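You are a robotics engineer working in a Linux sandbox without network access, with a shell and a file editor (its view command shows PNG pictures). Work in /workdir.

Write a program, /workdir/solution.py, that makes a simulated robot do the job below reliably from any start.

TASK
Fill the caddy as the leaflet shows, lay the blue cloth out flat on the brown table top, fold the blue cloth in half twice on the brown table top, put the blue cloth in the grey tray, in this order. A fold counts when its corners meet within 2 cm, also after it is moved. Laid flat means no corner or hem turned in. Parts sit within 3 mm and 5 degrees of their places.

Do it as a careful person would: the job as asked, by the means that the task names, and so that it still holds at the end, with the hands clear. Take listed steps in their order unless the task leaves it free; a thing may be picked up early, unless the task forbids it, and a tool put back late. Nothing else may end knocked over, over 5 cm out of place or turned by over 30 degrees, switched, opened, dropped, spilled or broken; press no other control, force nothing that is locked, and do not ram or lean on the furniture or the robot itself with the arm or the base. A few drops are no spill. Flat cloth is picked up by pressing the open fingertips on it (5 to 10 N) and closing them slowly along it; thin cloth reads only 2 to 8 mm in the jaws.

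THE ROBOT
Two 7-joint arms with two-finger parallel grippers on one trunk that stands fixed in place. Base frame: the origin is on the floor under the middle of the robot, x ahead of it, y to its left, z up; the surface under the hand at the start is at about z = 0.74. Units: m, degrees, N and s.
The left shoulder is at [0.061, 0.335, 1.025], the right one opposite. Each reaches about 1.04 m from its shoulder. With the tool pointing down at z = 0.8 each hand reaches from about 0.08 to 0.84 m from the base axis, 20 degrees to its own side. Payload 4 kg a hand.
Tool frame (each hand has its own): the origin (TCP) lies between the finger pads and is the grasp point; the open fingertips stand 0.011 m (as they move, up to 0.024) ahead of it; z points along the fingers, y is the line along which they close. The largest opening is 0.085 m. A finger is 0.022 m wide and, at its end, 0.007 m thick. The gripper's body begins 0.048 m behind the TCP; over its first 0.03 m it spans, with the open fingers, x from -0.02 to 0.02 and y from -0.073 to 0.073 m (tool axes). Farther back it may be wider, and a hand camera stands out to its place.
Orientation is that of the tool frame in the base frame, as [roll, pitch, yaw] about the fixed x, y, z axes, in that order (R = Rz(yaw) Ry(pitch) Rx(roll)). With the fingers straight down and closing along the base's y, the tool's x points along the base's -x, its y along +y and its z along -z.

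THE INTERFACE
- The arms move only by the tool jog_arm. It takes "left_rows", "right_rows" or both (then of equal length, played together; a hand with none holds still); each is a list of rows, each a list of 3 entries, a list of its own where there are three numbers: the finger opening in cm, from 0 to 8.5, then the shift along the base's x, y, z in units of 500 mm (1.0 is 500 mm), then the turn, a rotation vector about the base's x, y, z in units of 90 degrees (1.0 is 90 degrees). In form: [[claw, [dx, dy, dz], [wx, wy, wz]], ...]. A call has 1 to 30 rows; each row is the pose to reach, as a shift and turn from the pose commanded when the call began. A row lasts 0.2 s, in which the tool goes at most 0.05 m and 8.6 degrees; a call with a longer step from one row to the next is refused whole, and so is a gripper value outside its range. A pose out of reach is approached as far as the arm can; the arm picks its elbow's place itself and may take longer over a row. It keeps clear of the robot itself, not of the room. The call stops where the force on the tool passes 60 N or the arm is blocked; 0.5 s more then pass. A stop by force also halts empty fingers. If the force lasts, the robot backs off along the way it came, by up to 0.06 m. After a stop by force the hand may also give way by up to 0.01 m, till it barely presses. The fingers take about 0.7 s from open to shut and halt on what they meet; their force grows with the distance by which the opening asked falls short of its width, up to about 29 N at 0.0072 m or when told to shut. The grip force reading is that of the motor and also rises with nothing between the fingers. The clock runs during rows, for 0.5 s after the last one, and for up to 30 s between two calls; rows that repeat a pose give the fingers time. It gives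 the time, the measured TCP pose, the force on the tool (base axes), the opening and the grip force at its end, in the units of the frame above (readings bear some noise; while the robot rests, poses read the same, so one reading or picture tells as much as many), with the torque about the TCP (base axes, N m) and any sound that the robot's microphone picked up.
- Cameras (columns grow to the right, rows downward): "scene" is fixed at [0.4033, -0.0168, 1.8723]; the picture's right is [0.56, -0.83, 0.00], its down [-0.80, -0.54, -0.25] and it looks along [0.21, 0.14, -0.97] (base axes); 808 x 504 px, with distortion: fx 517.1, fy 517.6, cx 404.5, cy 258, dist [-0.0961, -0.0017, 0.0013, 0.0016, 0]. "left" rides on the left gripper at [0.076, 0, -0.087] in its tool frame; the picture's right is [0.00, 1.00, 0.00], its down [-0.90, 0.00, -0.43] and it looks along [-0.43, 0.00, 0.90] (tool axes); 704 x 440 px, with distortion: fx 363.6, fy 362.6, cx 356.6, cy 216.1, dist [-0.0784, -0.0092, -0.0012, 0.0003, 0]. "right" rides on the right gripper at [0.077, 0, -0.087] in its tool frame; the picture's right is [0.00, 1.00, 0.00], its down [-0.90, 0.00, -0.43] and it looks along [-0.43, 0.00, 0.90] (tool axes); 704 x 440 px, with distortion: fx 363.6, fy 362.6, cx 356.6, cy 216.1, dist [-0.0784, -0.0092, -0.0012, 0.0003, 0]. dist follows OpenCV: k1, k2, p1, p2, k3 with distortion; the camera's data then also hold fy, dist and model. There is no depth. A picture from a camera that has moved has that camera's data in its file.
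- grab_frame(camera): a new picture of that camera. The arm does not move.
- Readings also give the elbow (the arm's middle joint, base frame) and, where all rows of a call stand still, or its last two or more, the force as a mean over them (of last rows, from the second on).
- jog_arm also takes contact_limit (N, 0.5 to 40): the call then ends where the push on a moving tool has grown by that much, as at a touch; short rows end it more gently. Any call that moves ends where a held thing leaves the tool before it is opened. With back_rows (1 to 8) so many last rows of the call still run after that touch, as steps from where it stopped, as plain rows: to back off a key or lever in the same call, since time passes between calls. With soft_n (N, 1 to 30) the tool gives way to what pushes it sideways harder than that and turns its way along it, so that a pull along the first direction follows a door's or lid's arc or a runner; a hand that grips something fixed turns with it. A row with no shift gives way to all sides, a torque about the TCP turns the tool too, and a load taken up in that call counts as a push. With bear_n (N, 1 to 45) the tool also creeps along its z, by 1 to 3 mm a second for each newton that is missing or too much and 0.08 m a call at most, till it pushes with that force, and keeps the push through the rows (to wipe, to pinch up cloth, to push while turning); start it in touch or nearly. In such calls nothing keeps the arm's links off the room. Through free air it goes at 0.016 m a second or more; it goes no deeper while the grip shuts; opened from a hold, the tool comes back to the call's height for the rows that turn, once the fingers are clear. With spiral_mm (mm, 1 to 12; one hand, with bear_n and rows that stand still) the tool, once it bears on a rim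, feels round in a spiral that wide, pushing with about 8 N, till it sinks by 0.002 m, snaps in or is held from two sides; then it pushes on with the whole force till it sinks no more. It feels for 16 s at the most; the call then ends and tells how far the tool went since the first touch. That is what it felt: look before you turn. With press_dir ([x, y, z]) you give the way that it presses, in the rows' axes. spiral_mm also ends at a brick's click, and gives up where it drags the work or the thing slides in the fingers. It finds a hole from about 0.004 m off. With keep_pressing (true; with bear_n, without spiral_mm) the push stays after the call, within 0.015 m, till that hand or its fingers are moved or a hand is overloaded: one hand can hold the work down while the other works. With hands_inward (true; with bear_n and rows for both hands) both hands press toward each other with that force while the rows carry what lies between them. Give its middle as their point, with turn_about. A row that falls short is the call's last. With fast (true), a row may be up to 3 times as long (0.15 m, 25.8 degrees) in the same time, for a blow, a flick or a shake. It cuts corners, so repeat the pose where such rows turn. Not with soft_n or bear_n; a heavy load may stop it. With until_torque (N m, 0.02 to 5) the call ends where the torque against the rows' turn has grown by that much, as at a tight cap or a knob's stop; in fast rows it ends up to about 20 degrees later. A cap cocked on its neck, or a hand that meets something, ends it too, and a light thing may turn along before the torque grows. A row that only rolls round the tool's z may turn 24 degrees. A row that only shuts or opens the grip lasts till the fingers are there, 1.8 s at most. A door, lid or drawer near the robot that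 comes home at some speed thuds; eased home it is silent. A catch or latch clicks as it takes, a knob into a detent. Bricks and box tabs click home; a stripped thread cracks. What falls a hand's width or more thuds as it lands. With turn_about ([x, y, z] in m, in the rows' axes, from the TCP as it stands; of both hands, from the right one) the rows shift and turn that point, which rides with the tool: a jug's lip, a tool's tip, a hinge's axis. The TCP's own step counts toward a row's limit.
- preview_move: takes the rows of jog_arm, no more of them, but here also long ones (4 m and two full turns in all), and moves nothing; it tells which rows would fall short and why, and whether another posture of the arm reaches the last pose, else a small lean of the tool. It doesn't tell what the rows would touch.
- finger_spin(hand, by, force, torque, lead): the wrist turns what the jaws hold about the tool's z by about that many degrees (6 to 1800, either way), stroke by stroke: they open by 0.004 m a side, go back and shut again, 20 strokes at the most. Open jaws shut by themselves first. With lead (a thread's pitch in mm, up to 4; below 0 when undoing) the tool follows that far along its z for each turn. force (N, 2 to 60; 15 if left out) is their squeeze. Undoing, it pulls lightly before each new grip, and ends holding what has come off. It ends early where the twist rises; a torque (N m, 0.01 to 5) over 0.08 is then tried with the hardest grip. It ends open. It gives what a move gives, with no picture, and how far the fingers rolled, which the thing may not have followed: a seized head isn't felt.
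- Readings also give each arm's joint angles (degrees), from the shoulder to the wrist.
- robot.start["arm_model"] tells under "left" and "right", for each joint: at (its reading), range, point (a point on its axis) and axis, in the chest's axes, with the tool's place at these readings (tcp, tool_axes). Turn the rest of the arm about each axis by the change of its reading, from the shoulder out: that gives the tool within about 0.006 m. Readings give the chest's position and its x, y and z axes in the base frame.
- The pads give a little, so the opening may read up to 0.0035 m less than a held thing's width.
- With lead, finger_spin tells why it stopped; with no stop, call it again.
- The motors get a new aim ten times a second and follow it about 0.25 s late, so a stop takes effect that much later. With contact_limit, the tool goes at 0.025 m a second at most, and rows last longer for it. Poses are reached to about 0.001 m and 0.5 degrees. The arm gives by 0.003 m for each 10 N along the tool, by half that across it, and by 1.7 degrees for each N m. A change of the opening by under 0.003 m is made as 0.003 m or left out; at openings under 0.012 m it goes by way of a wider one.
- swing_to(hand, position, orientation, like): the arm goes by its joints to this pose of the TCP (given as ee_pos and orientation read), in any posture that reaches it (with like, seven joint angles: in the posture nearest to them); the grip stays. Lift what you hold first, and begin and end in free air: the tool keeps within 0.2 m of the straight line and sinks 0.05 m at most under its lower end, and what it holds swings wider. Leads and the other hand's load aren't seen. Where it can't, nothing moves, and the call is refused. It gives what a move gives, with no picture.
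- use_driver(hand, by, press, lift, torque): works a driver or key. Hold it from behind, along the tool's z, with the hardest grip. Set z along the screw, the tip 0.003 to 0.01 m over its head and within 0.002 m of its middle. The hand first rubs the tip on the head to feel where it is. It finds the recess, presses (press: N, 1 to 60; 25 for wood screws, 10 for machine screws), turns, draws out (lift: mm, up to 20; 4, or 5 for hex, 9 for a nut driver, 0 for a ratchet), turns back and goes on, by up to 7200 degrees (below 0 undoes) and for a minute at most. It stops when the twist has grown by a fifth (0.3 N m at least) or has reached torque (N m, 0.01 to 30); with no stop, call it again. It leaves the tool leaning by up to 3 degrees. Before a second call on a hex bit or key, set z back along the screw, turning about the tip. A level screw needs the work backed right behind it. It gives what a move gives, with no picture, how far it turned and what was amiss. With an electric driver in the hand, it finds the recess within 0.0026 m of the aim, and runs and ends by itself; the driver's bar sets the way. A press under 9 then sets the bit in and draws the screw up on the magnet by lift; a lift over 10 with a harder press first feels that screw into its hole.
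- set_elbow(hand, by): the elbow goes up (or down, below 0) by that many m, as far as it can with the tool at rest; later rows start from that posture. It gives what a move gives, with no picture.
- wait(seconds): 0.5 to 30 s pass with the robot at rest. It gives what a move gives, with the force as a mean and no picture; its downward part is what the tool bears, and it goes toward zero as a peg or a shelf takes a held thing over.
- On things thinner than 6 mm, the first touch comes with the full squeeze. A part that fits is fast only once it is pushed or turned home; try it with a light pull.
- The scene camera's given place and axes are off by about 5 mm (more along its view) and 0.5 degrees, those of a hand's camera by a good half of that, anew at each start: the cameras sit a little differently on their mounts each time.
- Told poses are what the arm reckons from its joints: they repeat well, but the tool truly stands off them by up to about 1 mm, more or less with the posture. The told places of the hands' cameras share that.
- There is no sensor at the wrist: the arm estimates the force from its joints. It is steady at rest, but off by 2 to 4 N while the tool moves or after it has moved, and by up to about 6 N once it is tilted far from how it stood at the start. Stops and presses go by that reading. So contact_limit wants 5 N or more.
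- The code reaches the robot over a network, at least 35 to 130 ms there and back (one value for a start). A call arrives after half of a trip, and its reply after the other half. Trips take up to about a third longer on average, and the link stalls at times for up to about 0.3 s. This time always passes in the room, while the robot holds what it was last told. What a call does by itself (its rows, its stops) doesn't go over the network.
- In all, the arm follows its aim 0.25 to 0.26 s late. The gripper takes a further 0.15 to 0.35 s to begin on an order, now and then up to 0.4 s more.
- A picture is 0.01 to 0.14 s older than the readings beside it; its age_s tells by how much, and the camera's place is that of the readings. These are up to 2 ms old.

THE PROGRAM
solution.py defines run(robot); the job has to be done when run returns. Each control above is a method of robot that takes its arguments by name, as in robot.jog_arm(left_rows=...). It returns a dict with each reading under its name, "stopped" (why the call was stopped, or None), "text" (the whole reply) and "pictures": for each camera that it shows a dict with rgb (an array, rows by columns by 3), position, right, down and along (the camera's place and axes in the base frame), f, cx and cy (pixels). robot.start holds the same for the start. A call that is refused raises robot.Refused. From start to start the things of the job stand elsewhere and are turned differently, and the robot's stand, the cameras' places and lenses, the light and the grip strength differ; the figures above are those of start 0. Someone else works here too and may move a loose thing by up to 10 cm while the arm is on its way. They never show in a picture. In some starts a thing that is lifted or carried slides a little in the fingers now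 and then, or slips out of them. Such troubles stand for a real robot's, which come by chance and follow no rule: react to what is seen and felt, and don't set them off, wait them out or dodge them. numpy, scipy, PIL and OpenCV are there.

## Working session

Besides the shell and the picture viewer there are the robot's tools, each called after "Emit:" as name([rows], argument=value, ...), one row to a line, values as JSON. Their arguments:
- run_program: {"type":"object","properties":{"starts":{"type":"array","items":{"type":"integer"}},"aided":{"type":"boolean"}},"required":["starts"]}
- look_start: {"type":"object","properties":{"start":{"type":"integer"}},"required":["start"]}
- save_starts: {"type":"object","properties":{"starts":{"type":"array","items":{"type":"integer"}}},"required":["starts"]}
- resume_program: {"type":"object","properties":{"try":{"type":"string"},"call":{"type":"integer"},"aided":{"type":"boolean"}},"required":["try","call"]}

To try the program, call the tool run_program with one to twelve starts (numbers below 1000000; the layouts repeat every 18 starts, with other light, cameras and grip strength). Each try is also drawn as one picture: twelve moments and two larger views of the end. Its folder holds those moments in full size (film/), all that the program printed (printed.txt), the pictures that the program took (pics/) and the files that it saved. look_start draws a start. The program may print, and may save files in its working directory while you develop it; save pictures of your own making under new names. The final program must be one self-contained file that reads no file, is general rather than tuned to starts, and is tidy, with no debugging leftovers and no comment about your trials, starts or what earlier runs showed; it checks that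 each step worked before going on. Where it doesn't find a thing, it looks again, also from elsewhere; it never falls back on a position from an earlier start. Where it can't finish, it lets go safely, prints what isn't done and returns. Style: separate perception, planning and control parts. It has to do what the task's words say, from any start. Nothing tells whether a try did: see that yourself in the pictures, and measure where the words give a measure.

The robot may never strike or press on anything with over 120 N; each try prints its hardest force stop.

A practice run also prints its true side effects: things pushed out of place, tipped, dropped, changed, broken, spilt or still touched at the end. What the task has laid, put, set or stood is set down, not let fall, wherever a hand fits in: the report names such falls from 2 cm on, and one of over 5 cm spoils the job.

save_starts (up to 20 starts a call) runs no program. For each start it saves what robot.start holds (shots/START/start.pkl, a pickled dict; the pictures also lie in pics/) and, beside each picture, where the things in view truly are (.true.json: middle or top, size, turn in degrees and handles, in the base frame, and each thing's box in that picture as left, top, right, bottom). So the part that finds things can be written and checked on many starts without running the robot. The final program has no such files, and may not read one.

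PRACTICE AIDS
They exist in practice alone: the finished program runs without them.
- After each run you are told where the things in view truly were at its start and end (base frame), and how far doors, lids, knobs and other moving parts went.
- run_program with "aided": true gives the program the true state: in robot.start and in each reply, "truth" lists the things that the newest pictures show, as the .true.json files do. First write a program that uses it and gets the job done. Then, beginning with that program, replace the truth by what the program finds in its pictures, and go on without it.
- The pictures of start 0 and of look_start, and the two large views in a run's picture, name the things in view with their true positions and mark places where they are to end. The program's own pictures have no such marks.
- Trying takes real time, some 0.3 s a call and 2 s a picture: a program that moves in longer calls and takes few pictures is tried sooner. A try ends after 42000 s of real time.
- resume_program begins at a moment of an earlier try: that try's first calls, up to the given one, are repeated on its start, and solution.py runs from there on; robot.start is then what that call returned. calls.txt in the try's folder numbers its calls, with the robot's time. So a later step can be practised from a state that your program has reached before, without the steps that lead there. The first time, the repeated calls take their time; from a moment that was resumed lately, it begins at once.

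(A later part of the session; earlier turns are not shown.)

```bash
cd /workdir; cat src/00_head.py src/26_cloth.py src/40_reach.py; cat dev/k6.py; cat dev/h0.py dev/k5.py
```

```text
"""Fill the cleaning caddy, spread the blue cloth, fold it twice and put it in the grey tray.

Parts: geometry, perception (pictures to places), planning (places to poses),
control (poses to motion) and the job that ties them together.
Units are metres, degrees and newtons in the base frame; jaw openings are in cm.
"""
import itertools
import math
from dataclasses import dataclass, field, replace
from functools import cached_property

import cv2
import numpy as np
from scipy import ndimage
from scipy.optimize import least_squares
from scipy.spatial.transform import Rotation

HANDS = ("left", "right")
SIDE = {"left": 1.0, "right": -1.0}
TABLE = 0.74                # height of the table top
TIP = 0.024                 # nearly shut fingertips stand this far ahead of the TCP
TOUCH = TABLE + TIP         # TCP height at which they meet the table
OPEN = 8.5
SHOULDER = {"left": np.array([0.061, 0.335, 1.025]), "right": np.array([0.061, -0.335, 1.025])}
UPPER_ARM, FOREARM, HAND_LENGTH = 0.421, 0.314, 0.31
EASY_JOINTS = [-15, 20, 0, 88, 0, 78, -60]
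WRIST_TURN = 148.0          # how far the last joint is turned either way
CLOTH = 0.292               # the cloth's side
HEAPED = 0.32               # a cloth that covers less than this share of its size is a heap
CAMERA_IN_TOOL = np.array([0.076, 0.0, -0.087])


class Trouble(Exception):
    """A step that did not work."""


# ---------------------------------------------------------------- perception: the cloth

def cloth_pixels(view, sheen=5):
    """1 on cloth: on what is blue, and on the grey sheen within so many pixels of it."""
    red, blue = (cv2.GaussianBlur(view.rgb[..., k], (0, 0), 0.7) for k in (0, 2))
    tint = (blue - red) / (blue + red + 24)
    blue = (tint > 0.24) & (view.rgb[..., 1] > 1.15 * view.rgb[..., 0])
    blue = ndimage.binary_opening(blue, iterations=1)
    blue = ndimage.binary_dilation(blue, iterations=sheen, mask=tint > 0.05)
    return ndimage.binary_fill_holes(blue).astype(np.float32)


@dataclass(frozen=True, eq=False)
class Tip:
    """A corner of the cloth's outline, the way into the cloth from it, the angle there, and how much
    of a point is missing from it. It is clean where two straight stretches meet in it."""
    xy: np.ndarray
    inward: np.ndarray
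    angle: float
    gap: float = 0.0
    clean: bool = False


class Cloth:
    """The cloth's outline from above, counter-clockwise in steps of a millimetre."""

    def __init__(self, outline, whole):
        self.outline, self.whole = outline, whole
        moments = cv2.moments(outline.astype(np.float32) * 1000)
        self.share = abs(moments["m00"]) / 1e6 / CLOTH ** 2
        self.middle = np.array([moments["m10"], moments["m01"]]) / moments["m00"] / 1000

    def nearest(self, xy):
        return int(np.argmin(np.linalg.norm(self.outline - xy, axis=1)))

    def edge_near(self, xy):
        return self.outline[self.nearest(xy)]

    def depth(self, xy):
        """How far inside the outline this point lies."""
        return cv2.pointPolygonTest(self.outline.astype(np.float32) * 1000, tuple(1000 * np.asarray(xy)), True) / 1000

    def swerve(self, a, b):
        """How far the outline strays from the straight line between two of its corners."""
        return max(abs(self.depth(xy)) for xy in np.linspace(a, b, 16)[2:-2])

    def wedges(self, span):
        ahead, behind = (np.roll(self.outline, k, 0) - self.outline for k in (-span, span))
        first = np.arctan2(ahead[:, 1], ahead[:, 0])
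        angle = (np.arctan2(behind[:, 1], behind[:, 0]) - first) % (2 * np.pi)
        return np.degrees(angle), np.degrees(first + angle / 2)

    def meeting(self, index, start, end):
        """The tip made by the stretches of outline from start to end mm on either side of this place."""
        points, ways, crooked = [], [], 0.0
        for side in (1, -1):
            stretch = self.outline.take(index + side * np.arange(start, end), 0, mode="wrap")
            way, point = cv2.fitLine(np.float32(stretch * 1000), cv2.DIST_HUBER, 1.5, 0.01, 0.001).reshape(2, 2).astype(float)
            points.append(point / 1000)
            ways.append(way * np.sign(way @ (stretch[-1] - stretch[0])))
            crooked = max(crooked, np.percentile(np.abs((stretch - points[-1]) @ leftward(way)), 90))
        xy = points[0] + ways[0] * np.linalg.lstsq(np.column_stack([ways[0], -ways[1]]), points[1] - points[0], rcond=None)[0][0]
        angle = (bearing(ways[1]) - bearing(ways[0])) % 360
        clean = crooked < 0.0035 and 65 < angle < 115 and norm(xy - self.outline[index]) < 0.025
        return Tip(self.outline[index], direction(bearing(ways[0]) + angle / 2), angle, -self.depth(xy), clean)

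    @cached_property
    def tips(self):
        (near, _), (wide, inward) = self.wedges(12), self.wedges(28)
        angle = (near + wide) / 2
        tips = []
        for i in np.flatnonzero((angle == ndimage.minimum_filter1d(angle, 31, mode="wrap")) & (angle < 148)):
            tip = self.meeting(i, 20, 75)
            tips.append(tip if tip.clean and self.share > HEAPED else Tip(self.outline[i], direction(inward[i]), angle[i]))
        return tips

    @cached_property
    def corners(self):
        """The four corners of a cloth that lies about square, counter-clockwise."""
        turn = cv2.minAreaRect(self.outline.astype(np.float32) * 1000)[2] % 90
        return [self.meeting(int(np.argmax(self.outline @ direction(turn + 45 + 90 * k))), 14, 60) for k in range(4)]

    @cached_property
    def sides(self):
        """The corners' places in pairs, one pair for each side."""
        return [(self.corners[k].xy, self.corners[(k + 1) % 4].xy) for k in range(4)]

    @cached_property
    def lengths(self):
        return np.array([norm(b - a) for a, b in self.sides])

    @cached_property
    def diagonals(self):
        return np.array([norm(self.corners[k].xy - self.corners[k + 2].xy) for k in (0, 1)])

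    def corner_toward(self, angle):
        return max(self.corners, key=lambda corner: corner.xy @ direction(angle))

    def side_toward(self, angle):
        """The ends of the side that faces this way."""
        return max(self.sides, key=lambda side: unit(sum(side) / 2 - self.middle) @ direction(angle))


def lies_open(cloth):
    """Whether the outline is about the whole square, wrinkles and crumpled corners aside."""
    return cloth.share > 0.85 and cloth.lengths.min() > CLOTH - 0.04 and all(abs(c.angle - 90) < 30 for c in cloth.corners)


def lies_flat(cloth, curl=0.0):
    """Whether the outline is the whole square, with no corner or hem turned in. curl allows for a tip that stands up."""
    return (cloth.share > 0.94 and cloth.lengths.min() > CLOTH - 0.016 - curl and all(c.gap < 0.009 + curl for c in cloth.corners)
            and max(cloth.swerve(*side) for side in cloth.sides) < 0.014 + curl)


def lies_folded(cloth, folds):
    """Whether the outline is that of the square halved once or twice."""
    return abs(cloth.share * 2 ** folds - 1.04) < 0.11 * folds and abs(cloth.lengths.min() - CLOTH / 2) < 0.025


def edge_beyond(view, spot, way, z):
    """How far the cloth reaches past this spot in this direction, as a close picture shows it."""
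    steps, pitch = np.linspace(-0.016, 0.016, 129, retstep=True)
    lines = spot + steps[:, None] * way + np.linspace(-0.009, 0.009, 7)[:, None, None] * leftward(way)
    return steps[0] + pitch * float(np.median(view.sample(cloth_pixels(view, sheen=1), at(lines, z)).sum(1)))


def sharpened(view, corner, z):
    """Where the two edges of this corner meet, as a close picture shows them."""
    ways = [-direction(bearing(corner.inward) + turn) for turn in (45, -45)]
    return corner.xy + sum(way * edge_beyond(view, corner.xy - 0.017 * other, way, z) for way, other in (ways, ways[::-1]))


def find_heap(views, grid):
    """The middle of the broadest blue patch, or None if none is broad enough to be the cloth."""
    blue = mean_of(np.array([view.seen(cloth_pixels(view), grid.level(TABLE + 0.01)) for view in views])) > 0.6
    breadth = ndimage.distance_transform_edt(blue) * grid.pitch
    labels, _ = ndimage.label(blue)
    return grid.xy[labels == labels.ravel()[np.argmax(breadth)]].mean(0) if breadth.max() > 0.034 else None


def find_cloth(views, near, reach=0.27):
    """The cloth round this place, as far as all views agree on it at some height."""
    grid = Grid(np.subtract(near, reach), np.add(near, reach), 0.001)
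    images = [cloth_pixels(view) for view in views]
    covered = np.zeros(grid.shape, bool)
    for z in TABLE + np.array([0.002, 0.007, 0.012, 0.018, 0.025, 0.033]):
        seen = np.array([view.seen(image, grid.level(z)) for view, image in zip(views, images)])
        if z < TABLE + 0.005:
            unseen = np.isnan(seen).all(0)
            covered |= (seen >= 0.5).any(0) & ~(seen < 0.5).any(0)
        else:
            covered |= ((seen >= 0.5).sum(0) >= 2) & ~(seen < 0.5).any(0)
    covered = largest_patch(covered)
    if covered.sum() * grid.pitch ** 2 < 0.004:
        return None
    whole = not (ndimage.binary_dilation(covered, iterations=3) & ~ndimage.binary_erosion(~unseen)).any()
    return Cloth(grid.outline(covered), whole)


# ---------------------------------------------------------------- planning: reach and clearance

# Balls (tool frame, radius) that wrap the knuckles, the camera, the gripper's body and the wrist.
HAND_BALLS = np.array([[0, -0.04, -0.04, 0.022], [0, 0.04, -0.04, 0.022], [0.08, -0.028, -0.1, 0.024],
                       [0.08, 0.028, -0.1, 0.024], [0, 0, -0.1, 0.046], [0, 0, -0.2, 0.048], [0, 0, -0.3, 0.052]])


def free_yaw(hand, xy):
    """The yaw at which the last wrist joint stands in the middle of its range."""
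    return bearing(np.asarray(xy)[:2] - SHOULDER[hand][:2]) - 180.0


def reach_margin(hand, pose):
    """Roughly how far (m) the pose lies inside what the arm can do with its elbow up and ahead."""
    along = pose.rotation.apply([0, 0, 1.0])
    wrist = pose.pos - HAND_LENGTH * along - SHOULDER[hand]
    span = norm(wrist)
    if not 0.26 < span < 0.71:
        return min(span - 0.26, 0.71 - span)
    out = wrist / span
    up = unit(np.array([0, 0, 1.0]) - out[2] * out)
    ahead = (UPPER_ARM ** 2 - FOREARM ** 2 + span ** 2) / (2 * span)
    elbow = ahead * out + math.sqrt(UPPER_ARM ** 2 - ahead ** 2) * up
    bend = math.degrees(math.acos(np.clip(unit(wrist - elbow) @ along, -1, 1)))
    return min(span - 0.26, 0.71 - span, (112 - bend) * 0.003, elbow[:2] @ unit(wrist[:2]) - 0.09)


def within_reach(hand, pose, line=None):
    """The pose, leant as far as the arm needs: along this line, or else along that from the shoulder."""
    outward = unit(pose.xy - SHOULDER[hand][:2] if line is None else line)
    best = (-math.inf, pose)
    for extra in range(42) if norm(pose.xy - SHOULDER[hand][:2]) > 0.48 else range(0, -25, -1):
        leant = replace(pose, lean=tuple(np.add(pose.lean, extra * outward)))
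        margin = reach_margin(hand, leant)
        if margin > 0:
            return leant
        best = max(best, (margin, leant), key=lambda option: option[0])
    return best[1]


def turned_pose(hand, pos, yaw, line=None):
    """Fingers down at pos, turned toward this yaw as far as the wrist goes."""
    middle = free_yaw(hand, pos)
    return within_reach(hand, Pose(np.array(pos, float), float(np.clip(yaw, middle - WRIST_TURN, middle + WRIST_TURN))), line)


def tool_pose(hand, pos, yaw, period=360.0):
    """As turned_pose, for a yaw that may be reached either way round."""
    return turned_pose(hand, pos, nearest_angle(yaw, free_yaw(hand, pos), period))


def hand_balls(pose):
    return pose.pos + pose.rotation.apply(HAND_BALLS[:, :3]), HAND_BALLS[:, 3]


def gap_between_hands(one, other):
    (a, radii), (b, _) = hand_balls(one), hand_balls(other)
    return float((np.linalg.norm(a[:, None] - b, axis=2) - radii[:, None] - radii).min())


def kept_apart(poses, least=0.26):
    """The poses, moved apart if need be, so that two hands can turn without their cameras meeting."""
    span = poses["left"].xy - poses["right"].xy if len(poses) == 2 else [least, 0]
    extra = max(0.0, least - norm(span)) / 2 * unit(span)
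    return {h: turned_pose(h, pose.shifted(SIDE[h] * extra).pos, pose.yaw) if extra.any() else pose for h, pose in poses.items()}


def travel_paths(starts, goals, over):
    """Up to the height over, across and down to the goals."""
    rise, arrive = ({h: within_reach(h, p.at_height(over)) if over > p.pos[2] else p for h, p in poses.items()}
                    for poses in (starts, goals))
    halfway = {h: rise[h].toward(arrive[h], 0.5) for h in goals}
    halfway = {h: turned_pose(h, p.pos, p.yaw) for h, p in halfway.items()}
    return {h: [stage[h] for stage in (rise, kept_apart(rise), kept_apart(halfway), kept_apart(arrive), arrive, goals)] for h in goals}


def gap_to_posts(pose, jaws, posts):
    """How near the hand comes to upright posts (x, y, radius, top)."""
    if not len(posts):
        return math.inf
    posts = np.asarray(posts, float)
    fingers = np.array([[0, side * (jaws / 200 + 0.005), z] for side in (-1, 1) for z in (0.01, -0.015)])
    knuckles = np.array([[0, side * (jaws / 200 + 0.012), -0.04] for side in (-1, 1)])
    centres = pose.pos + pose.rotation.apply(np.vstack([fingers, knuckles, HAND_BALLS[:, :3]]))
    radii = np.r_[[0.012] * 4, [0.02] * 2, HAND_BALLS[:, 3]]
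    beside = np.linalg.norm(centres[:, None, :2] - posts[:, :2], axis=2) - posts[:, 2]
    above = np.maximum(centres[:, 2:] - posts[:, 3], 0)
    return float((np.hypot(np.maximum(beside, 0), above) - radii[:, None]).min())


def rel4(tag):
    c=corners(); log(' ',tag,str(((c-[*c[:,:2].mean(0),.74])*1e3).round().astype(int).tolist()).replace(' ',''),f"worst {worst():.0f} top {SPY.T['blue cloth']['top_z']*1e3-740:.0f} o{arms.opening('right')*1e3:.1f} open {SPY.T['blue cloth']['lies_open']}")
def drag(H,hold,out,spread):
    p=arms.pose('right'); D=.12
    why=arms.follow({'right':[turned_pose('right',at(p.xy+d*out,TOUCH+z),p.yaw) for d,z in ((.015,.035),(.04,.045),(.08,.036),(D-.03,.012),(D,.004))]},step=.025); rel4('dragged '+str(why or ''))
    if spread: H.smooth_out({'right':-np.array(hold.drift)[:2]},spread)
    else: H.release(['right'])
    rel4('released'); arms.travel({'right':tool_pose('right',at(np.array(SPY.T['blue cloth']['centre'][:2])+[.05,0],.9),-180)},OPEN,over=.85); snap(['right'])
def variant(H,cloth,kind,*a):
    p,q=cloth.side_toward(270); out=-leftward(unit(q-p)); mid=cloth.edge_near((p+q)/2); spread=0
    if kind=='scoop':
        bite,outside,push,lean=a; jaws=bite+outside
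        P=tool_pose('right',at(mid+(jaws/2-bite+TIP*math.sin(math.radians(lean)))*out,TOUCH),bearing(out)-90); P=replace(P,lean=tuple(-lean*out))
        hold=Hold({'right':P},{},0,0,jaws=100*jaws,push=push,drift=at(-jaws/2*out,0)); spread=100*jaws if outside<0 else 0
    elif kind=='along':
        inset,jaws,push=a; hold=Hold({'right':tool_pose('right',at(mid-inset*out,TOUCH),bearing(out))},{},0,0,jaws=jaws,push=push); spread=jaws
    elif kind=='corner':
        inset,jaws,push=a; k=cloth.corner_toward(-45); out=-k.inward
        hold=Hold({'right':tool_pose('right',at(k.xy-inset*out,TOUCH),bearing(out)+180)},{},0,0,jaws=jaws,push=push); spread=jaws
    got=ClothHands_take(H,hold); rel4('taken '+str((kind,)+a)); snap(['right'])
    if got: drag(H,hold,out,spread)
def run(robot):
    H=resume(robot,AREA,ML,MR); o=arms.pose('left').xy
    H.release(['left']); arms.travel({'left':tool_pose('left',[o[0]-.1,o[1]+.2,1.0],-90)},OPEN)
    arms.go({'right':swinging_path(arms.pose('right'),o+SHIFT,SWEEP)},step=.025); rel4(f'swung {SWEEP} {SHIFT}'); H.release(['right'])
    H.whereabouts=o-[.05,.06]; cloth=_look(H); rel4('fold2')
    for V in VARIANTS:
        variant(H,cloth,*V)
        if V is not VARIANTS[-1]: H.whereabouts=np.array(SPY.T['blue cloth']['centre'][:2]); cloth=_look(H)
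def diag():
    c=corners(); return f"D{norm(c[0]-c[2])*1e3:.0f},{norm(c[1]-c[3])*1e3:.0f} S{[round(norm(c[k]-c[k-3])*1e3) for k in range(4)]}".replace(', ',',')
def metrics(c): return f"sh {c.share:.2f}"+(f" L{(c.lengths*1e3).round().astype(int).tolist()} d{(c.diagonals*1e3).round().astype(int).tolist()} g{[(round(k.gap*1e3),round(k.angle)) for k in c.corners]} sw{[round(c.swerve(*s)*1e3) for s in c.sides]}".replace(', ',',') if all(k.gap<.04 and abs(k.angle-90)<32 for k in c.corners) else '')
_look=ClothHands.look
def look(self):
    c=_look(self); SPY.say('LOOK '+metrics(c)+' '+(diag() if c.share>.8 else pairs()),[]); return c
ClothHands.look=look
def rel(h):
    c=corners(); p=arms.pose(h); d=np.linalg.norm(c-p.pos,axis=1); k=int(np.argmin(d))
    if d[k]>.09: return f"{h[0]}:{[round(p.rotation.inv().apply(q-p.pos)[1]*1e3) for q in c]}o{arms.opening(h)*1e3:.1f}".replace(' ','')
    return f"{h[0]}:c{k}{(p.rotation.inv().apply(c[k]-p.pos)*1e3).round().astype(int).tolist()}o{arms.opening(h)*1e3:.1f}y{p.yaw:.0f}".replace(' ','')
def after(cls,name,pics=False):
    f=getattr(cls,name)
    def g(self,*a,**k):
        r=f(self,*a,**k); hs=[h for h in HANDS if arms.jaws[h]==0 and arms.pose(h).pos[2]<1.045]
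        log(' ',name,f'#{SPY.n}',f'{r:.3f}' if isinstance(r,float) else '',*[rel(h) for h in hs],pairs())
        if pics: snap(hs)
        return r
    setattr(cls,name,g)
ClothHands_take=ClothHands.take; after(ClothHands,'take',True); after(ClothHands,'stretch'); after(ClothHands,'lay',True)
spyfn('plan_work_area',lambda r,*a:r); spyfn('plan_pull',lambda r,e,by,p:f'{by*1e3:.0f}')
_do=Job.do
def do(self):
    global arms,eyes; arms,eyes=self.arms,self.eyes; _do(self); SPY.say('END '+pairs(),[])
Job.do=do
def worst():
    c=corners(); return max(norm(c[i]-c[j]) for i,j in itertools.combinations(range(4),2))*1e3
def uv(o): return str(((corners()-at(o,.74))*1e3).round().astype(int).tolist()).replace(' ','')
_once=Folding.fold_once
def fold_once(self,cloth):
    log('FOLD1'); _once(self,cloth); log('  F1',pairs(),uv((arms.pose('left').xy+arms.pose('right').xy)/2))
Folding.fold_once=fold_once
spyfn('plan_fold_place',lambda r,*a:r.round(3))
_lay=ClothHands.lay
def lay(self,hold,st,width,behind):
    log('  LAY way',round(hold.way),'n',len(st)); return _lay(self,hold,st,width,behind)
ClothHands.lay=lay
_real=run
def run(robot):
    global SPY; SPY=Spy(robot); _real(SPY)
def swing_over(self,other_end):
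    o=other_end; arms.travel({'left':tool_pose('left',[o[0]-.19,o[1]+.03,.93],-90)},OPEN,over=.95); eyes.look('left'); log('  SW0',uv(o))
    path=swinging_path(arms.pose('right'),o,self.SWEEP)
    for tag,p in (('SW12',path[:12]),('SW13',path[12:13]),('SW14',path[13:])):
        arms.go({'right':p},step=.025); eyes.look('left'); log(' ',tag,uv(o),pairs(),f"o{arms.opening('right')*1e3:.1f}")
Folding.swing_over=swing_over
Job.ATTEMPTS=2
```

```bash
cd /workdir; cat dev/t42.py dev/lg3.py dev/i7.py
```

```text
exec(open('/workdir/dev/mock.py').read())
for edge,right,left in ((.245,-.402,.057),(.345,-.492,.06),(.245,-.348,.336),(.345,-.3,.255),(.295,-.4,.14)):
    area=WorkArea(edge,right,left); R=Mock(); arms=Arms(R); H=ClothHands(arms,None,area,[.5,0]); mid=area.middle(.36)
    def sq(c,a,b): 
        P=np.array([[-a,-b],[a,-b],[a,b],[-a,b],[-a,-b]])/2+c; return Cloth(np.vstack([np.linspace(p,q,int(norm(p-q)*1000),endpoint=False) for p,q in zip(P,P[1:])]),True)
    flat=sq(mid,.292,.292); S=Spreading(H,[]); S.hang_anew(flat); print('spread',R.lean,R.t,H.whereabouts)
    class Tr:
        place=Placed(np.array([area.near+.4525,-.3]),0.); home=Placed(np.array([.45,-.25]),20.)
        def slide_to(s,*p): s.place=p[-1]; print('  tray',[(q.xy,q.yaw) for q in p])
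    F=Folding(H,Tr(),[]); p=plan_fold_place(area,[]); H.look=lambda: sq(p+[-.053,.073],.146,.146); R.lean=0
    c=F.fold_twice(flat); print('fold',p,R.lean,R.t,R.P['right']); F.check_in_tray=lambda:print('  ',R.P['right']); F.into_tray(c)
    w=tool_pose('left',[p[0]-.19,p[1]+.163,.93],-90); print('  gap',min(gap_between_hands(w,q) for q in swinging_path(Pose(at(p-[0,.133],TOUCH),-90.),p+[0,.133],185)))
import sys,re
for d in sys.argv[1:]:
    print('==',d); fold=False; line=[]
    for l in open(d+'/log.txt'):
        l=l.rstrip()
        if re.match(r'mount|\s+plan_pull|\s+stretch|\s+plan_work',l): continue
        s=re.sub(r' d\[.*sw\[[0-9,]*\]','',l); s=re.sub(r' t\d+ rt\d+','',s); s=re.sub(r' l:\[[-0-9,]*\]',' l',s); s=re.sub(r' r:\[[-0-9,]*\]',' r',s); s=s.replace(', ',',')
        if s.startswith('FOLD1'): print('  ',' '.join(line)); print('  ',last); line=[]; fold=True; continue
        if 'PRINT' in s or 'STOP' in s or 'Error' in s:
            if line: print('  ',' '.join(line)); line=[]
            print(s[:150]); fold=False if 'anew' in s else fold; continue
        if fold:
            if s.startswith(('LOOK','END')): s=re.sub(r'\[\[.*\]\]',lambda m:'z'+str([int(x.split(',')[2]) for x in m.group(0)[2:-2].split('],[')]).replace(' ',''),s)
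            if not s.strip().lower().startswith(('lay w','sw13','plan_fold')): print(s[:135])
        elif s.strip().startswith('LAY'): line.append('>' if 'way 0' in s else '<' if 'way 180' in s else '^')
        elif s.startswith('LOOK'): last=re.sub(r'\[\[.*\]\]',lambda m:'z'+str([int(x.split(',')[2]) for x in m.group(0)[2:-2].split('],[')]).replace(' ',''),s); line.append(s.split()[2][1:] if s.split()[2][0]=='0' else s.split()[2])
    if line: print('  ',' '.join(line))
KNOWN={80: (254.0, [0.363, -0.348, 0.201], [0.78, 1.25, 2.96, -0.63, -0.37, -2.37], [-2.13, 3.34, 4.92, -0.32, -0.65, 0.3]), 87: (255.0, [0.33, -0.402, 0.057], [-0.74, 3.51, -1.76, 0.16, 0.28, 0.61], [-3.38, 2.99, 4.03, -0.18, 0.83, -0.42]), 89: (291.0, [0.33, -0.348, 0.204], [-1.24, 3.15, -0.57, -0.27, -0.8, -1.11], [-1.36, 3.93, -1.55, 0.07, -0.36, -1.77]), 82: (341.0, [0.33, -0.348, 0.336], [-1.21, -2.18, -4.03, -0.13, -1.04, -7.1], [-0.48, -0.18, 0.25, -0.01, 0.88, 2.99]), 85: (604.0, [0.366, -0.402, 0.222], [3.07, -0.07, -4.42, 0.52, -3.68, 13.24], [0.09, -0.22, -5.48, -0.09, 0.02, 2.27]), 88: (344.0, [0.366, -0.297, 0.258], [1.53, 2.76, 2.87, -0.46, 0.98, -4.14], [1.4, -0.85, 3.29, -0.32, -0.91, 0.7])}
def fold2_trial(H,cells,w,push,rows,off=0.0,inset=.009,fold_inset=.019,slack=.002):
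    cloth=H.look(); C0=corners(); near=np.argsort(C0[:,0])[:2]; a,b=cloth.side_toward(-90); u=unit(b-a); u=u*np.sign(u[0]); along=leftward(u)
    n=C0[near[np.argmin(C0[near]@at(u,0))],:2]; m=cloth.edge_near(n+cells*.01215*u); m=m+u*((n-m)@u+cells*.01215+off)
    spots={'left':cloth.edge_near(m+CLOTH/2*along)-fold_inset*along,'right':cloth.edge_near(m)+inset*along}
    P={h:tool_pose(h,at(m+((xy-m)@along)*along,TOUCH),bearing(-SIDE[h]*along)) for h,xy in spots.items()}
    hold=Hold(P,{'left':-90.,'right':-270.},90.,0.,jaws=w,push=push,slack=slack)
    H.come_down(P,w); arms.bear(H.closing_slides(hold),np.linspace(w,0,rows),push); o0=[arms.opening(h)*1e3 for h in HANDS]
    arms.rise(P,.014); eyes.look('right'); C1=corners(); far=[k for k in range(4) if k not in near]; near=sorted(near,key=lambda k:C0[k,2]); far=[next(j for j in far if (j-k)%2) for k in near]
    log(f'TRIAL k{cells} w{w} F{push} rows{rows} off{off*1e3:.0f} in{inset*1e3:.0f}: o {o0[0]:.1f}/{o0[1]:.1f} -> {arms.opening("left")*1e3:.1f}/{arms.opening("right")*1e3:.1f}',
        *[f'| c{k} z{(C0[k,2]-.74)*1e3:.0f} at{((arms.pose("right").xy-C0[k,:2])@u-cells*.01215)*1e3:+.0f} near{(C1[k,:2]-C0[k,:2])@u*1e3:.0f} far{(C0[j,:2]-C1[j,:2])@u*1e3:.0f}' for k,j in zip(near,far)])
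    H.release(HANDS); return hold
def uncurl(H,k,w0,w1,s=.028,push=8):
    C=corners(); u=unit(C[(k+2)%4,:2]-C[k,:2]); z=min(C[k,2]-.741,.0177); tip=C[k,:2]-u*(.0177-math.sqrt(.0177**2-z*z))
    h='left' if tip[1]>C[:,1].mean() else 'right'; p=fingertip_pose(h,tip+s*u,u,[])
    H.come_down({h:p},w0); arms.bear({h:np.zeros(2)},np.linspace(w0,w1,5),push); eyes.look(h); c=corners()[k]
    arms.rise([h],.04); eyes.look(h); d=corners()[k]; log(f'UNCURL c{k} w{w0}>{w1} z{(C[k,2]-.74)*1e3:.0f} in grip s{(c[:2]-tip)@u*1e3:.0f} z{(c[2]-.74)*1e3:.0f} o{arms.opening(h)*1e3:.1f} after s{(d[:2]-tip)@u*1e3:.0f} z{(d[2]-.74)*1e3:.0f}')
def run(robot):
    begin(robot); eyes.look('right'); T=SPY.T['blue cloth']; key=min([k for k in KNOWN if (k in(87,82,85))==(T['lies_open']>.8)],key=lambda k:abs(KNOWN[k][0]-robot.start['t'])); H=resume(SPY.r,*KNOWN[key][1:]); lab(H,key,T['lies_open']>.8)
```

```bash
cd /workdir; for s in 102 103 104 105 106 107; do echo == $s; grep -n -B1 -A6 "^FOLD1" runs/052_start$s/log.txt | cut -c1-260 | grep -v "plan_fold\|LAY way" | head -7; done; cat dev/hook.py | head -70; cat dev/xl.py
```

```text
== 102
27-LOOK sh 1.02 L[296,288,292,292] d[414,412] g[(4,86),(2,92),(3,94),(2,88)] sw[4,1,7,2] D415,419 S[295,294,295,295] #196 t306 rt1720 [[642,61,1],[616,-233,1],[323,-205,1],[348,89,2]] 1.0
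28:FOLD1
29-  take #201  l:[-131,-133,127,133]o2.1 r:[130,132,-128,-134]o2.1 
32-  lay #206  l:[131,134,132,134]o2.1 r:[-131,-133,-131,-134]o2.1 03:4 12:2
33-  F1 03:4 12:2 [[-131,149,4],[-133,-147,1],[-131,-148,1],[-134,147,6]]
34-  SW0 [[-131,14,4],[-132,-282,1],[-130,-284,1],[-135,11,6]]
== 103
60-LOOK sh 0.99 L[289,274,294,292] d[407,405] g[(3,83),(7,108),(3,89),(2,91)] sw[13,3,5,3] D412,396 S[283,275,292,294] #338 t577 rt3731 [[672,140,4],[390,124,15],[380,-150,1],[672,-154,8]] 0.99
61:FOLD1
62-  take #343  l:[-130,121,130,-129]o1.9 r:[130,-121,-130,129]o1.9 
65-  lay #348  l:[131,123,131,127]o1.9 r:[-130,-122,-133,-129]o1.9 01:25 23:4
66-  F1 01:25 23:4 [[-132,148,1],[-124,130,16],[-133,-150,2],[-129,-150,1]]
67-  SW0 [[-131,16,1],[-124,-2,16],[-132,-281,2],[-128,-281,1]]
== 104
33-LOOK sh 1.01 L[288,291,289,293] d[412,410] g[(4,85),(6,94),(6,85),(2,87)] sw[8,5,3,2] D411,408 S[286,287,289,296] #197 t305 rt1964 [[329,138,1],[327,-148,12],[614,-158,12],[625,131,2]] 1.0
34:FOLD1
35-  take #202  l:[133,131,-113,-131]o2.0 r:[-136,-134,111,128]o2.0 
38-  lay #207  l:[134,134,116,133]o2.0 r:[-134,-132,-114,-133]o2.0 03:12 12:30
39-  F1 03:12 12:30 [[-134,148,1],[-132,-137,11],[-114,-159,1],[-132,136,1]]
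40-  SW0 [[-134,14,1],[-133,-271,11],[-115,-294,1],[-133,2,1]]
== 105
32-LOOK sh 1.02 D413,414 S[292,297,291,290] #195 t330 rt2006 [[345,-240,1],[342,52,2],[639,50,1],[635,-241,1]] 0.98
33:FOLD1
34-  take #200  l:[130,131,-132,-127]o2.0 r:[-130,-132,131,127]o2.0 
37-  lay #205  l:[132,133,131,129]o2.0 r:[-132,-133,-131,-129]o2.0 03:3 12:3
38-  F1 03:3 12:3 [[-132,-147,3],[-133,146,2],[-131,148,1],[-129,-146,2]]
39-  SW0 [[-133,-282,3],[-134,11,2],[-132,12,1],[-130,-281,3]]
== 106
23-LOOK sh 1.01 L[290,292,299,291] d[415,412] g[(1,86),(5,87),(4,89),(1,92)] sw[3,4,4,4] D419,414 S[296,293,294,295] #158 t232 rt1341 [[379,-153,1],[675,-141,9],[667,152,4],[373,142,1]] 0.99
24:FOLD1
25-  take #163  l:[134,-129,-130,131]o2.0 r:[-132,131,132,-130]o2.0 
28-  lay #168  l:[134,131,130,134]o2.0 r:[-134,-131,-131,-134]o2.0 01:5 23:5
29-  F1 01:5 23:5 [[-134,-150,3],[-131,-147,1],[-131,149,1],[-134,145,3]]
30-  SW0 [[-134,-283,3],[-131,-280,1],[-131,16,1],[-134,12,3]]
== 107
18-LOOK sh 1.03 L[297,290,297,295] d[417,416] g[(4,87),(1,100),(2,88),(2,90)] sw[5,2,1,2] D419,415 S[296,297,295,292] #142 t218 rt1144 [[335,-184,1],[631,-183,2],[630,114,4],[335,108,6]] 1.0
19:FOLD1
20-  take #147  l:[132,-130,-132,130]o2.0 r:[-132,130,132,-130]o2.0 
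23-  lay #152  l:[132,130,132,133]o2.0 r:[-133,-131,-132,-133]o2.0 01:3 23:9
24-  F1 01:4 23:9 [[-134,-149,3],[-131,-150,1],[-132,149,1],[-133,144,8]]
25-  SW0 [[-134,-284,3],[-131,-284,1],[-133,13,1],[-133,8,8]]

# ================= dev hooks
import pickle, time
def log(*a):
    with open('log.txt','a') as f: f.write(' '.join(map(str,a))+'\n')
class Spy:
    def __init__(s,robot):
        s.r=robot; s.start=robot.start; s.Refused=robot.Refused; s.T={}; s.n=0; s.t0=time.time(); s.last=robot.start; s.upd(robot.start); s.k=0
    def upd(s,r):
        for t in r.get('truth',[]): s.T[t['name']]=t
    def __getattr__(s,name):
        def call(**kw):
            r=getattr(s.r,name)(**kw); s.n+=1; s.upd(r)
            if 'left_ee_pos' in r: s.last=r
            if name=='grab_frame':
                import sys; f=sys._getframe(1); names=[]
                while f and len(names)<4:
                    if f.f_code.co_name not in('picture','<listcomp>','<dictcomp>','g'): names.append(f.f_code.co_name)
                    f=f.f_back
                cam=kw['camera']; s.k+=1; tag=names[1] if names[0]=='look' and len(names)>1 else names[0]
                pickle.dump((r['pictures'][cam],dict(s.T),{k:v for k,v in s.last.items() if k not in('pictures','truth')}),open(f'p{s.n:03d}{cam[0]}_{tag}.pkl','wb'))
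            elif r.get('stopped') and 'as much as was asked' not in r['stopped']: log('  STOP',s.n,str(r['stopped'])[:110])
            return r
        return call
    def say(s,tag,hs=HANDS,cloth=True):
        L=s.last; t=s.T.get('blue cloth')
        log(tag,f"#{s.n} t{L['t']:.0f} rt{time.time()-s.t0:.0f}",*[f"|{h[0]} {(np.array(L[h+'_ee_pos'])*1000).round().astype(int).tolist()} F{np.round(L[h+'_force']).astype(int).tolist()} o{L[h+'_opening']*1000:.1f}".replace(', ',',') for h in hs],
            *([str((np.array(t['own_corners'])*1000-[0,0,740]).round().astype(int).tolist()).replace(' ',''),t.get('lies_open')] if t and cloth else []))
def trace(cls,name,hs=HANDS,cloth=True):
    f=getattr(cls,name)
    def g(self,*a,**k):
        try: r=f(self,*a,**k)
        except Trouble as e: SPY.say(name+' TROUBLE '+str(e),hs,cloth); raise
        SPY.say(name+(' -> '+str(np.round(r,3)) if isinstance(r,(float,bool,np.bool_)) else ''),hs,cloth); return r
    setattr(cls,name,g)
_print=print
def print(*a): log('PRINT',*a)
def _wrap_survey(f):
    def survey(self,*a,**k):
        had={h:self.mounts[h] is None for h in HANDS}; r=f(self,*a,**k)
        for h in HANDS:
            if had[h] and self.mounts[h] is not None: log('mount',h,(self.mounts[h]*1000).round(2))
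        return r
    return survey
Eyes.survey=_wrap_survey(Eyes.survey)
def spyfn(name,fmt):
    f=globals()[name]
    def g(*a,**k):
        r=f(*a,**k); log('  ',name,fmt(r,*a)); return r
    globals()[name]=g
arms=eyes=None
def corners(): return np.array(SPY.T['blue cloth']['own_corners'])
def pairs():
    c=corners(); return ' '.join(f'{i}{j}:{norm(c[i]-c[j])*1e3:.0f}' for i,j in itertools.combinations(range(4),2) if norm(c[i]-c[j])<0.08)
def begin(robot):
    global SPY,arms,eyes; SPY=Spy(robot); arms=Arms(SPY); eyes=Eyes(arms); return arms,eyes
def look(tag='look',z=1.06):
    c=SPY.T['blue cloth']['centre']; arms.travel({h:tool_pose(h,[c[0],c[1]+SIDE[h]*.13,z],-90*SIDE[h]) for h in HANDS},OPEN,over=0.9)
    for h in HANDS: eyes.look(h)
    SPY.say('LOOK '+tag+' '+pairs(),[])
def snap(hs=HANDS):
    for h in hs: eyes.look(h)
def press_pinch(P,w,push,steps=2,lift=0.015):
    arms.follow({h:[p.at_height(TOUCH+0.003)] for h,p in P.items()},step=0.015)
    arms.bear({h:[w,w,w]+list(np.linspace(w,0,steps+1)[1:]) for h in P},push); SPY.say('shut',list(P),False)
    arms.follow({h:[arms.pose(h).shifted([0,0,lift])] for h in P}); SPY.say('pinched',list(P))
def lay(H,end,way,across,wd,yaws,lean=0,step=.02):
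    def pp(back,z): return {h:Pose(at(end-way*back+SIDE[h]*wd/2*across,TOUCH+z),yaws[h],tuple(-SIDE[h]*lean*across)) for h in HANDS}
    st=[pp(H+.08,H+.02),pp(H+.05,H-.005),pp(H-.01,H-.035),pp(.03,.022),pp(0,.004)]
    arms.go({h:[st[0][h]] for h in HANDS},step=0.03); SPY.say('hang')
    arms.go({h:[s[h] for s in st[1:]] for h in HANDS},step=step); SPY.say('laid '+pairs())
def release(w=1.5):
    arms.set_jaws(HANDS,w); arms.go({h:[arms.pose(h).shifted([0,0,.05])] for h in HANDS},step=.025); SPY.say('released '+pairs())
def skew(tag,ps=((0,2),(0,3))):
    c=corners()[:,:2]; a,b=arms.pose('left'),arms.pose('right'); u=unit(a.xy-b.xy); v=leftward(u); L=np.column_stack([(c-b.xy)@u,np.abs((c-b.xy)@v)])*1e3
    log('   SKEW',tag,[(L[i]-L[j]).round().astype(int).tolist() for i,j in ps],'tq',[np.round(SPY.last[h+'_torque'],2).tolist() for h in HANDS])
def pinch2(P,w,push,steps=4,slide=None,lift=0.012,pre=3):
    """slide: hand -> xy shift over the closing"""
    arms.follow({h:[p.at_height(TOUCH+0.003)] for h,p in P.items()},step=0.015)
    ops=[w]*pre+list(np.linspace(w,0,steps+1)[1:]); sh=[0]*pre+list(np.linspace(0,1,steps+1)[1:]); slide=slide or {}
    arms.jog({h:[(arms.pose(h).shifted([0.00015*(k%2)]).shifted(f*np.array(slide.get(h,(0,0)))),o) for k,(o,f) in enumerate(zip(ops,sh))] for h in P},bear_n=push); SPY.say('shut',list(P),False)
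    if lift: arms.follow({h:[arms.pose(h).shifted([0,0,lift])] for h in P}); SPY.say('pinched',list(P))
def iron(sw,pin_xy,a,b,gap=.0035,step=.012):
    pn='left' if sw=='right' else 'right'; u=unit(np.subtract(b,a)); best=None
    for y1 in (90,-90):
        for y2 in range(0,360,30):
            S=tool_pose(sw,at(a,TOUCH),bearing(u)+y1); Pn=tool_pose(pn,at(pin_xy,TOUCH),y2)
            sc=min(gap_between_hands(S,Pn),.04)-abs(nearest_angle(S.yaw-bearing(u)-y1,0))/200-(abs(S.yaw-free_yaw(sw,a))+abs(Pn.yaw-free_yaw(pn,pin_xy)))/20000
            if best is None or sc>best[0]: best=(sc,S,Pn)
    _,S,Pn=best
    arms.travel({sw:S.at_height(.79),pn:Pn.at_height(.79)},0.0,over=.84)
    arms.follow({sw:[S.at_height(TOUCH+.004)],pn:[Pn.at_height(TOUCH+.002)]},step=.015)
    arms.jog({pn:[(arms.pose(pn),0.0)]*3},bear_n=14,keep_pressing=True); SPY.say('pin',HANDS,False)
    p=arms.pose(sw).at_height(TOUCH+gap); arms.follow({sw:[p,p.shifted(np.subtract(b,a)*.65)]},step=step); SPY.say('half')
    arms.follow({sw:[p.shifted(np.subtract(b,a))]},step=step); SPY.say('swiped')
    arms.go({h:[arms.pose(h).shifted([0,0,.04])] for h in HANDS})
def pin_and(sw,pin_xy,a,u):
    pn='left' if sw=='right' else 'right'; best=None
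    for y1 in (90,-90):
        for y2 in range(0,360,30):
            S=tool_pose(sw,at(a,TOUCH),bearing(u)+y1); Pn=tool_pose(pn,at(pin_xy,TOUCH),y2)
            sc=min(gap_between_hands(S,Pn),.04)-abs(nearest_angle(S.yaw-bearing(u)-y1,0))/200-(abs(S.yaw-free_yaw(sw,a))+abs(Pn.yaw-free_yaw(pn,pin_xy)))/20000
            if best is None or sc>best[0]: best=(sc,S,Pn)
    _,S,Pn=best
    arms.travel({sw:S.at_height(.79),pn:Pn.at_height(.79)},0.0,over=.84)
    arms.follow({sw:[S.at_height(TOUCH+.008)],pn:[Pn.at_height(TOUCH+.002)]},step=.015)
    arms.jog({pn:[(arms.pose(pn),0.0)]*3},bear_n=10,keep_pressing=True); return S
```

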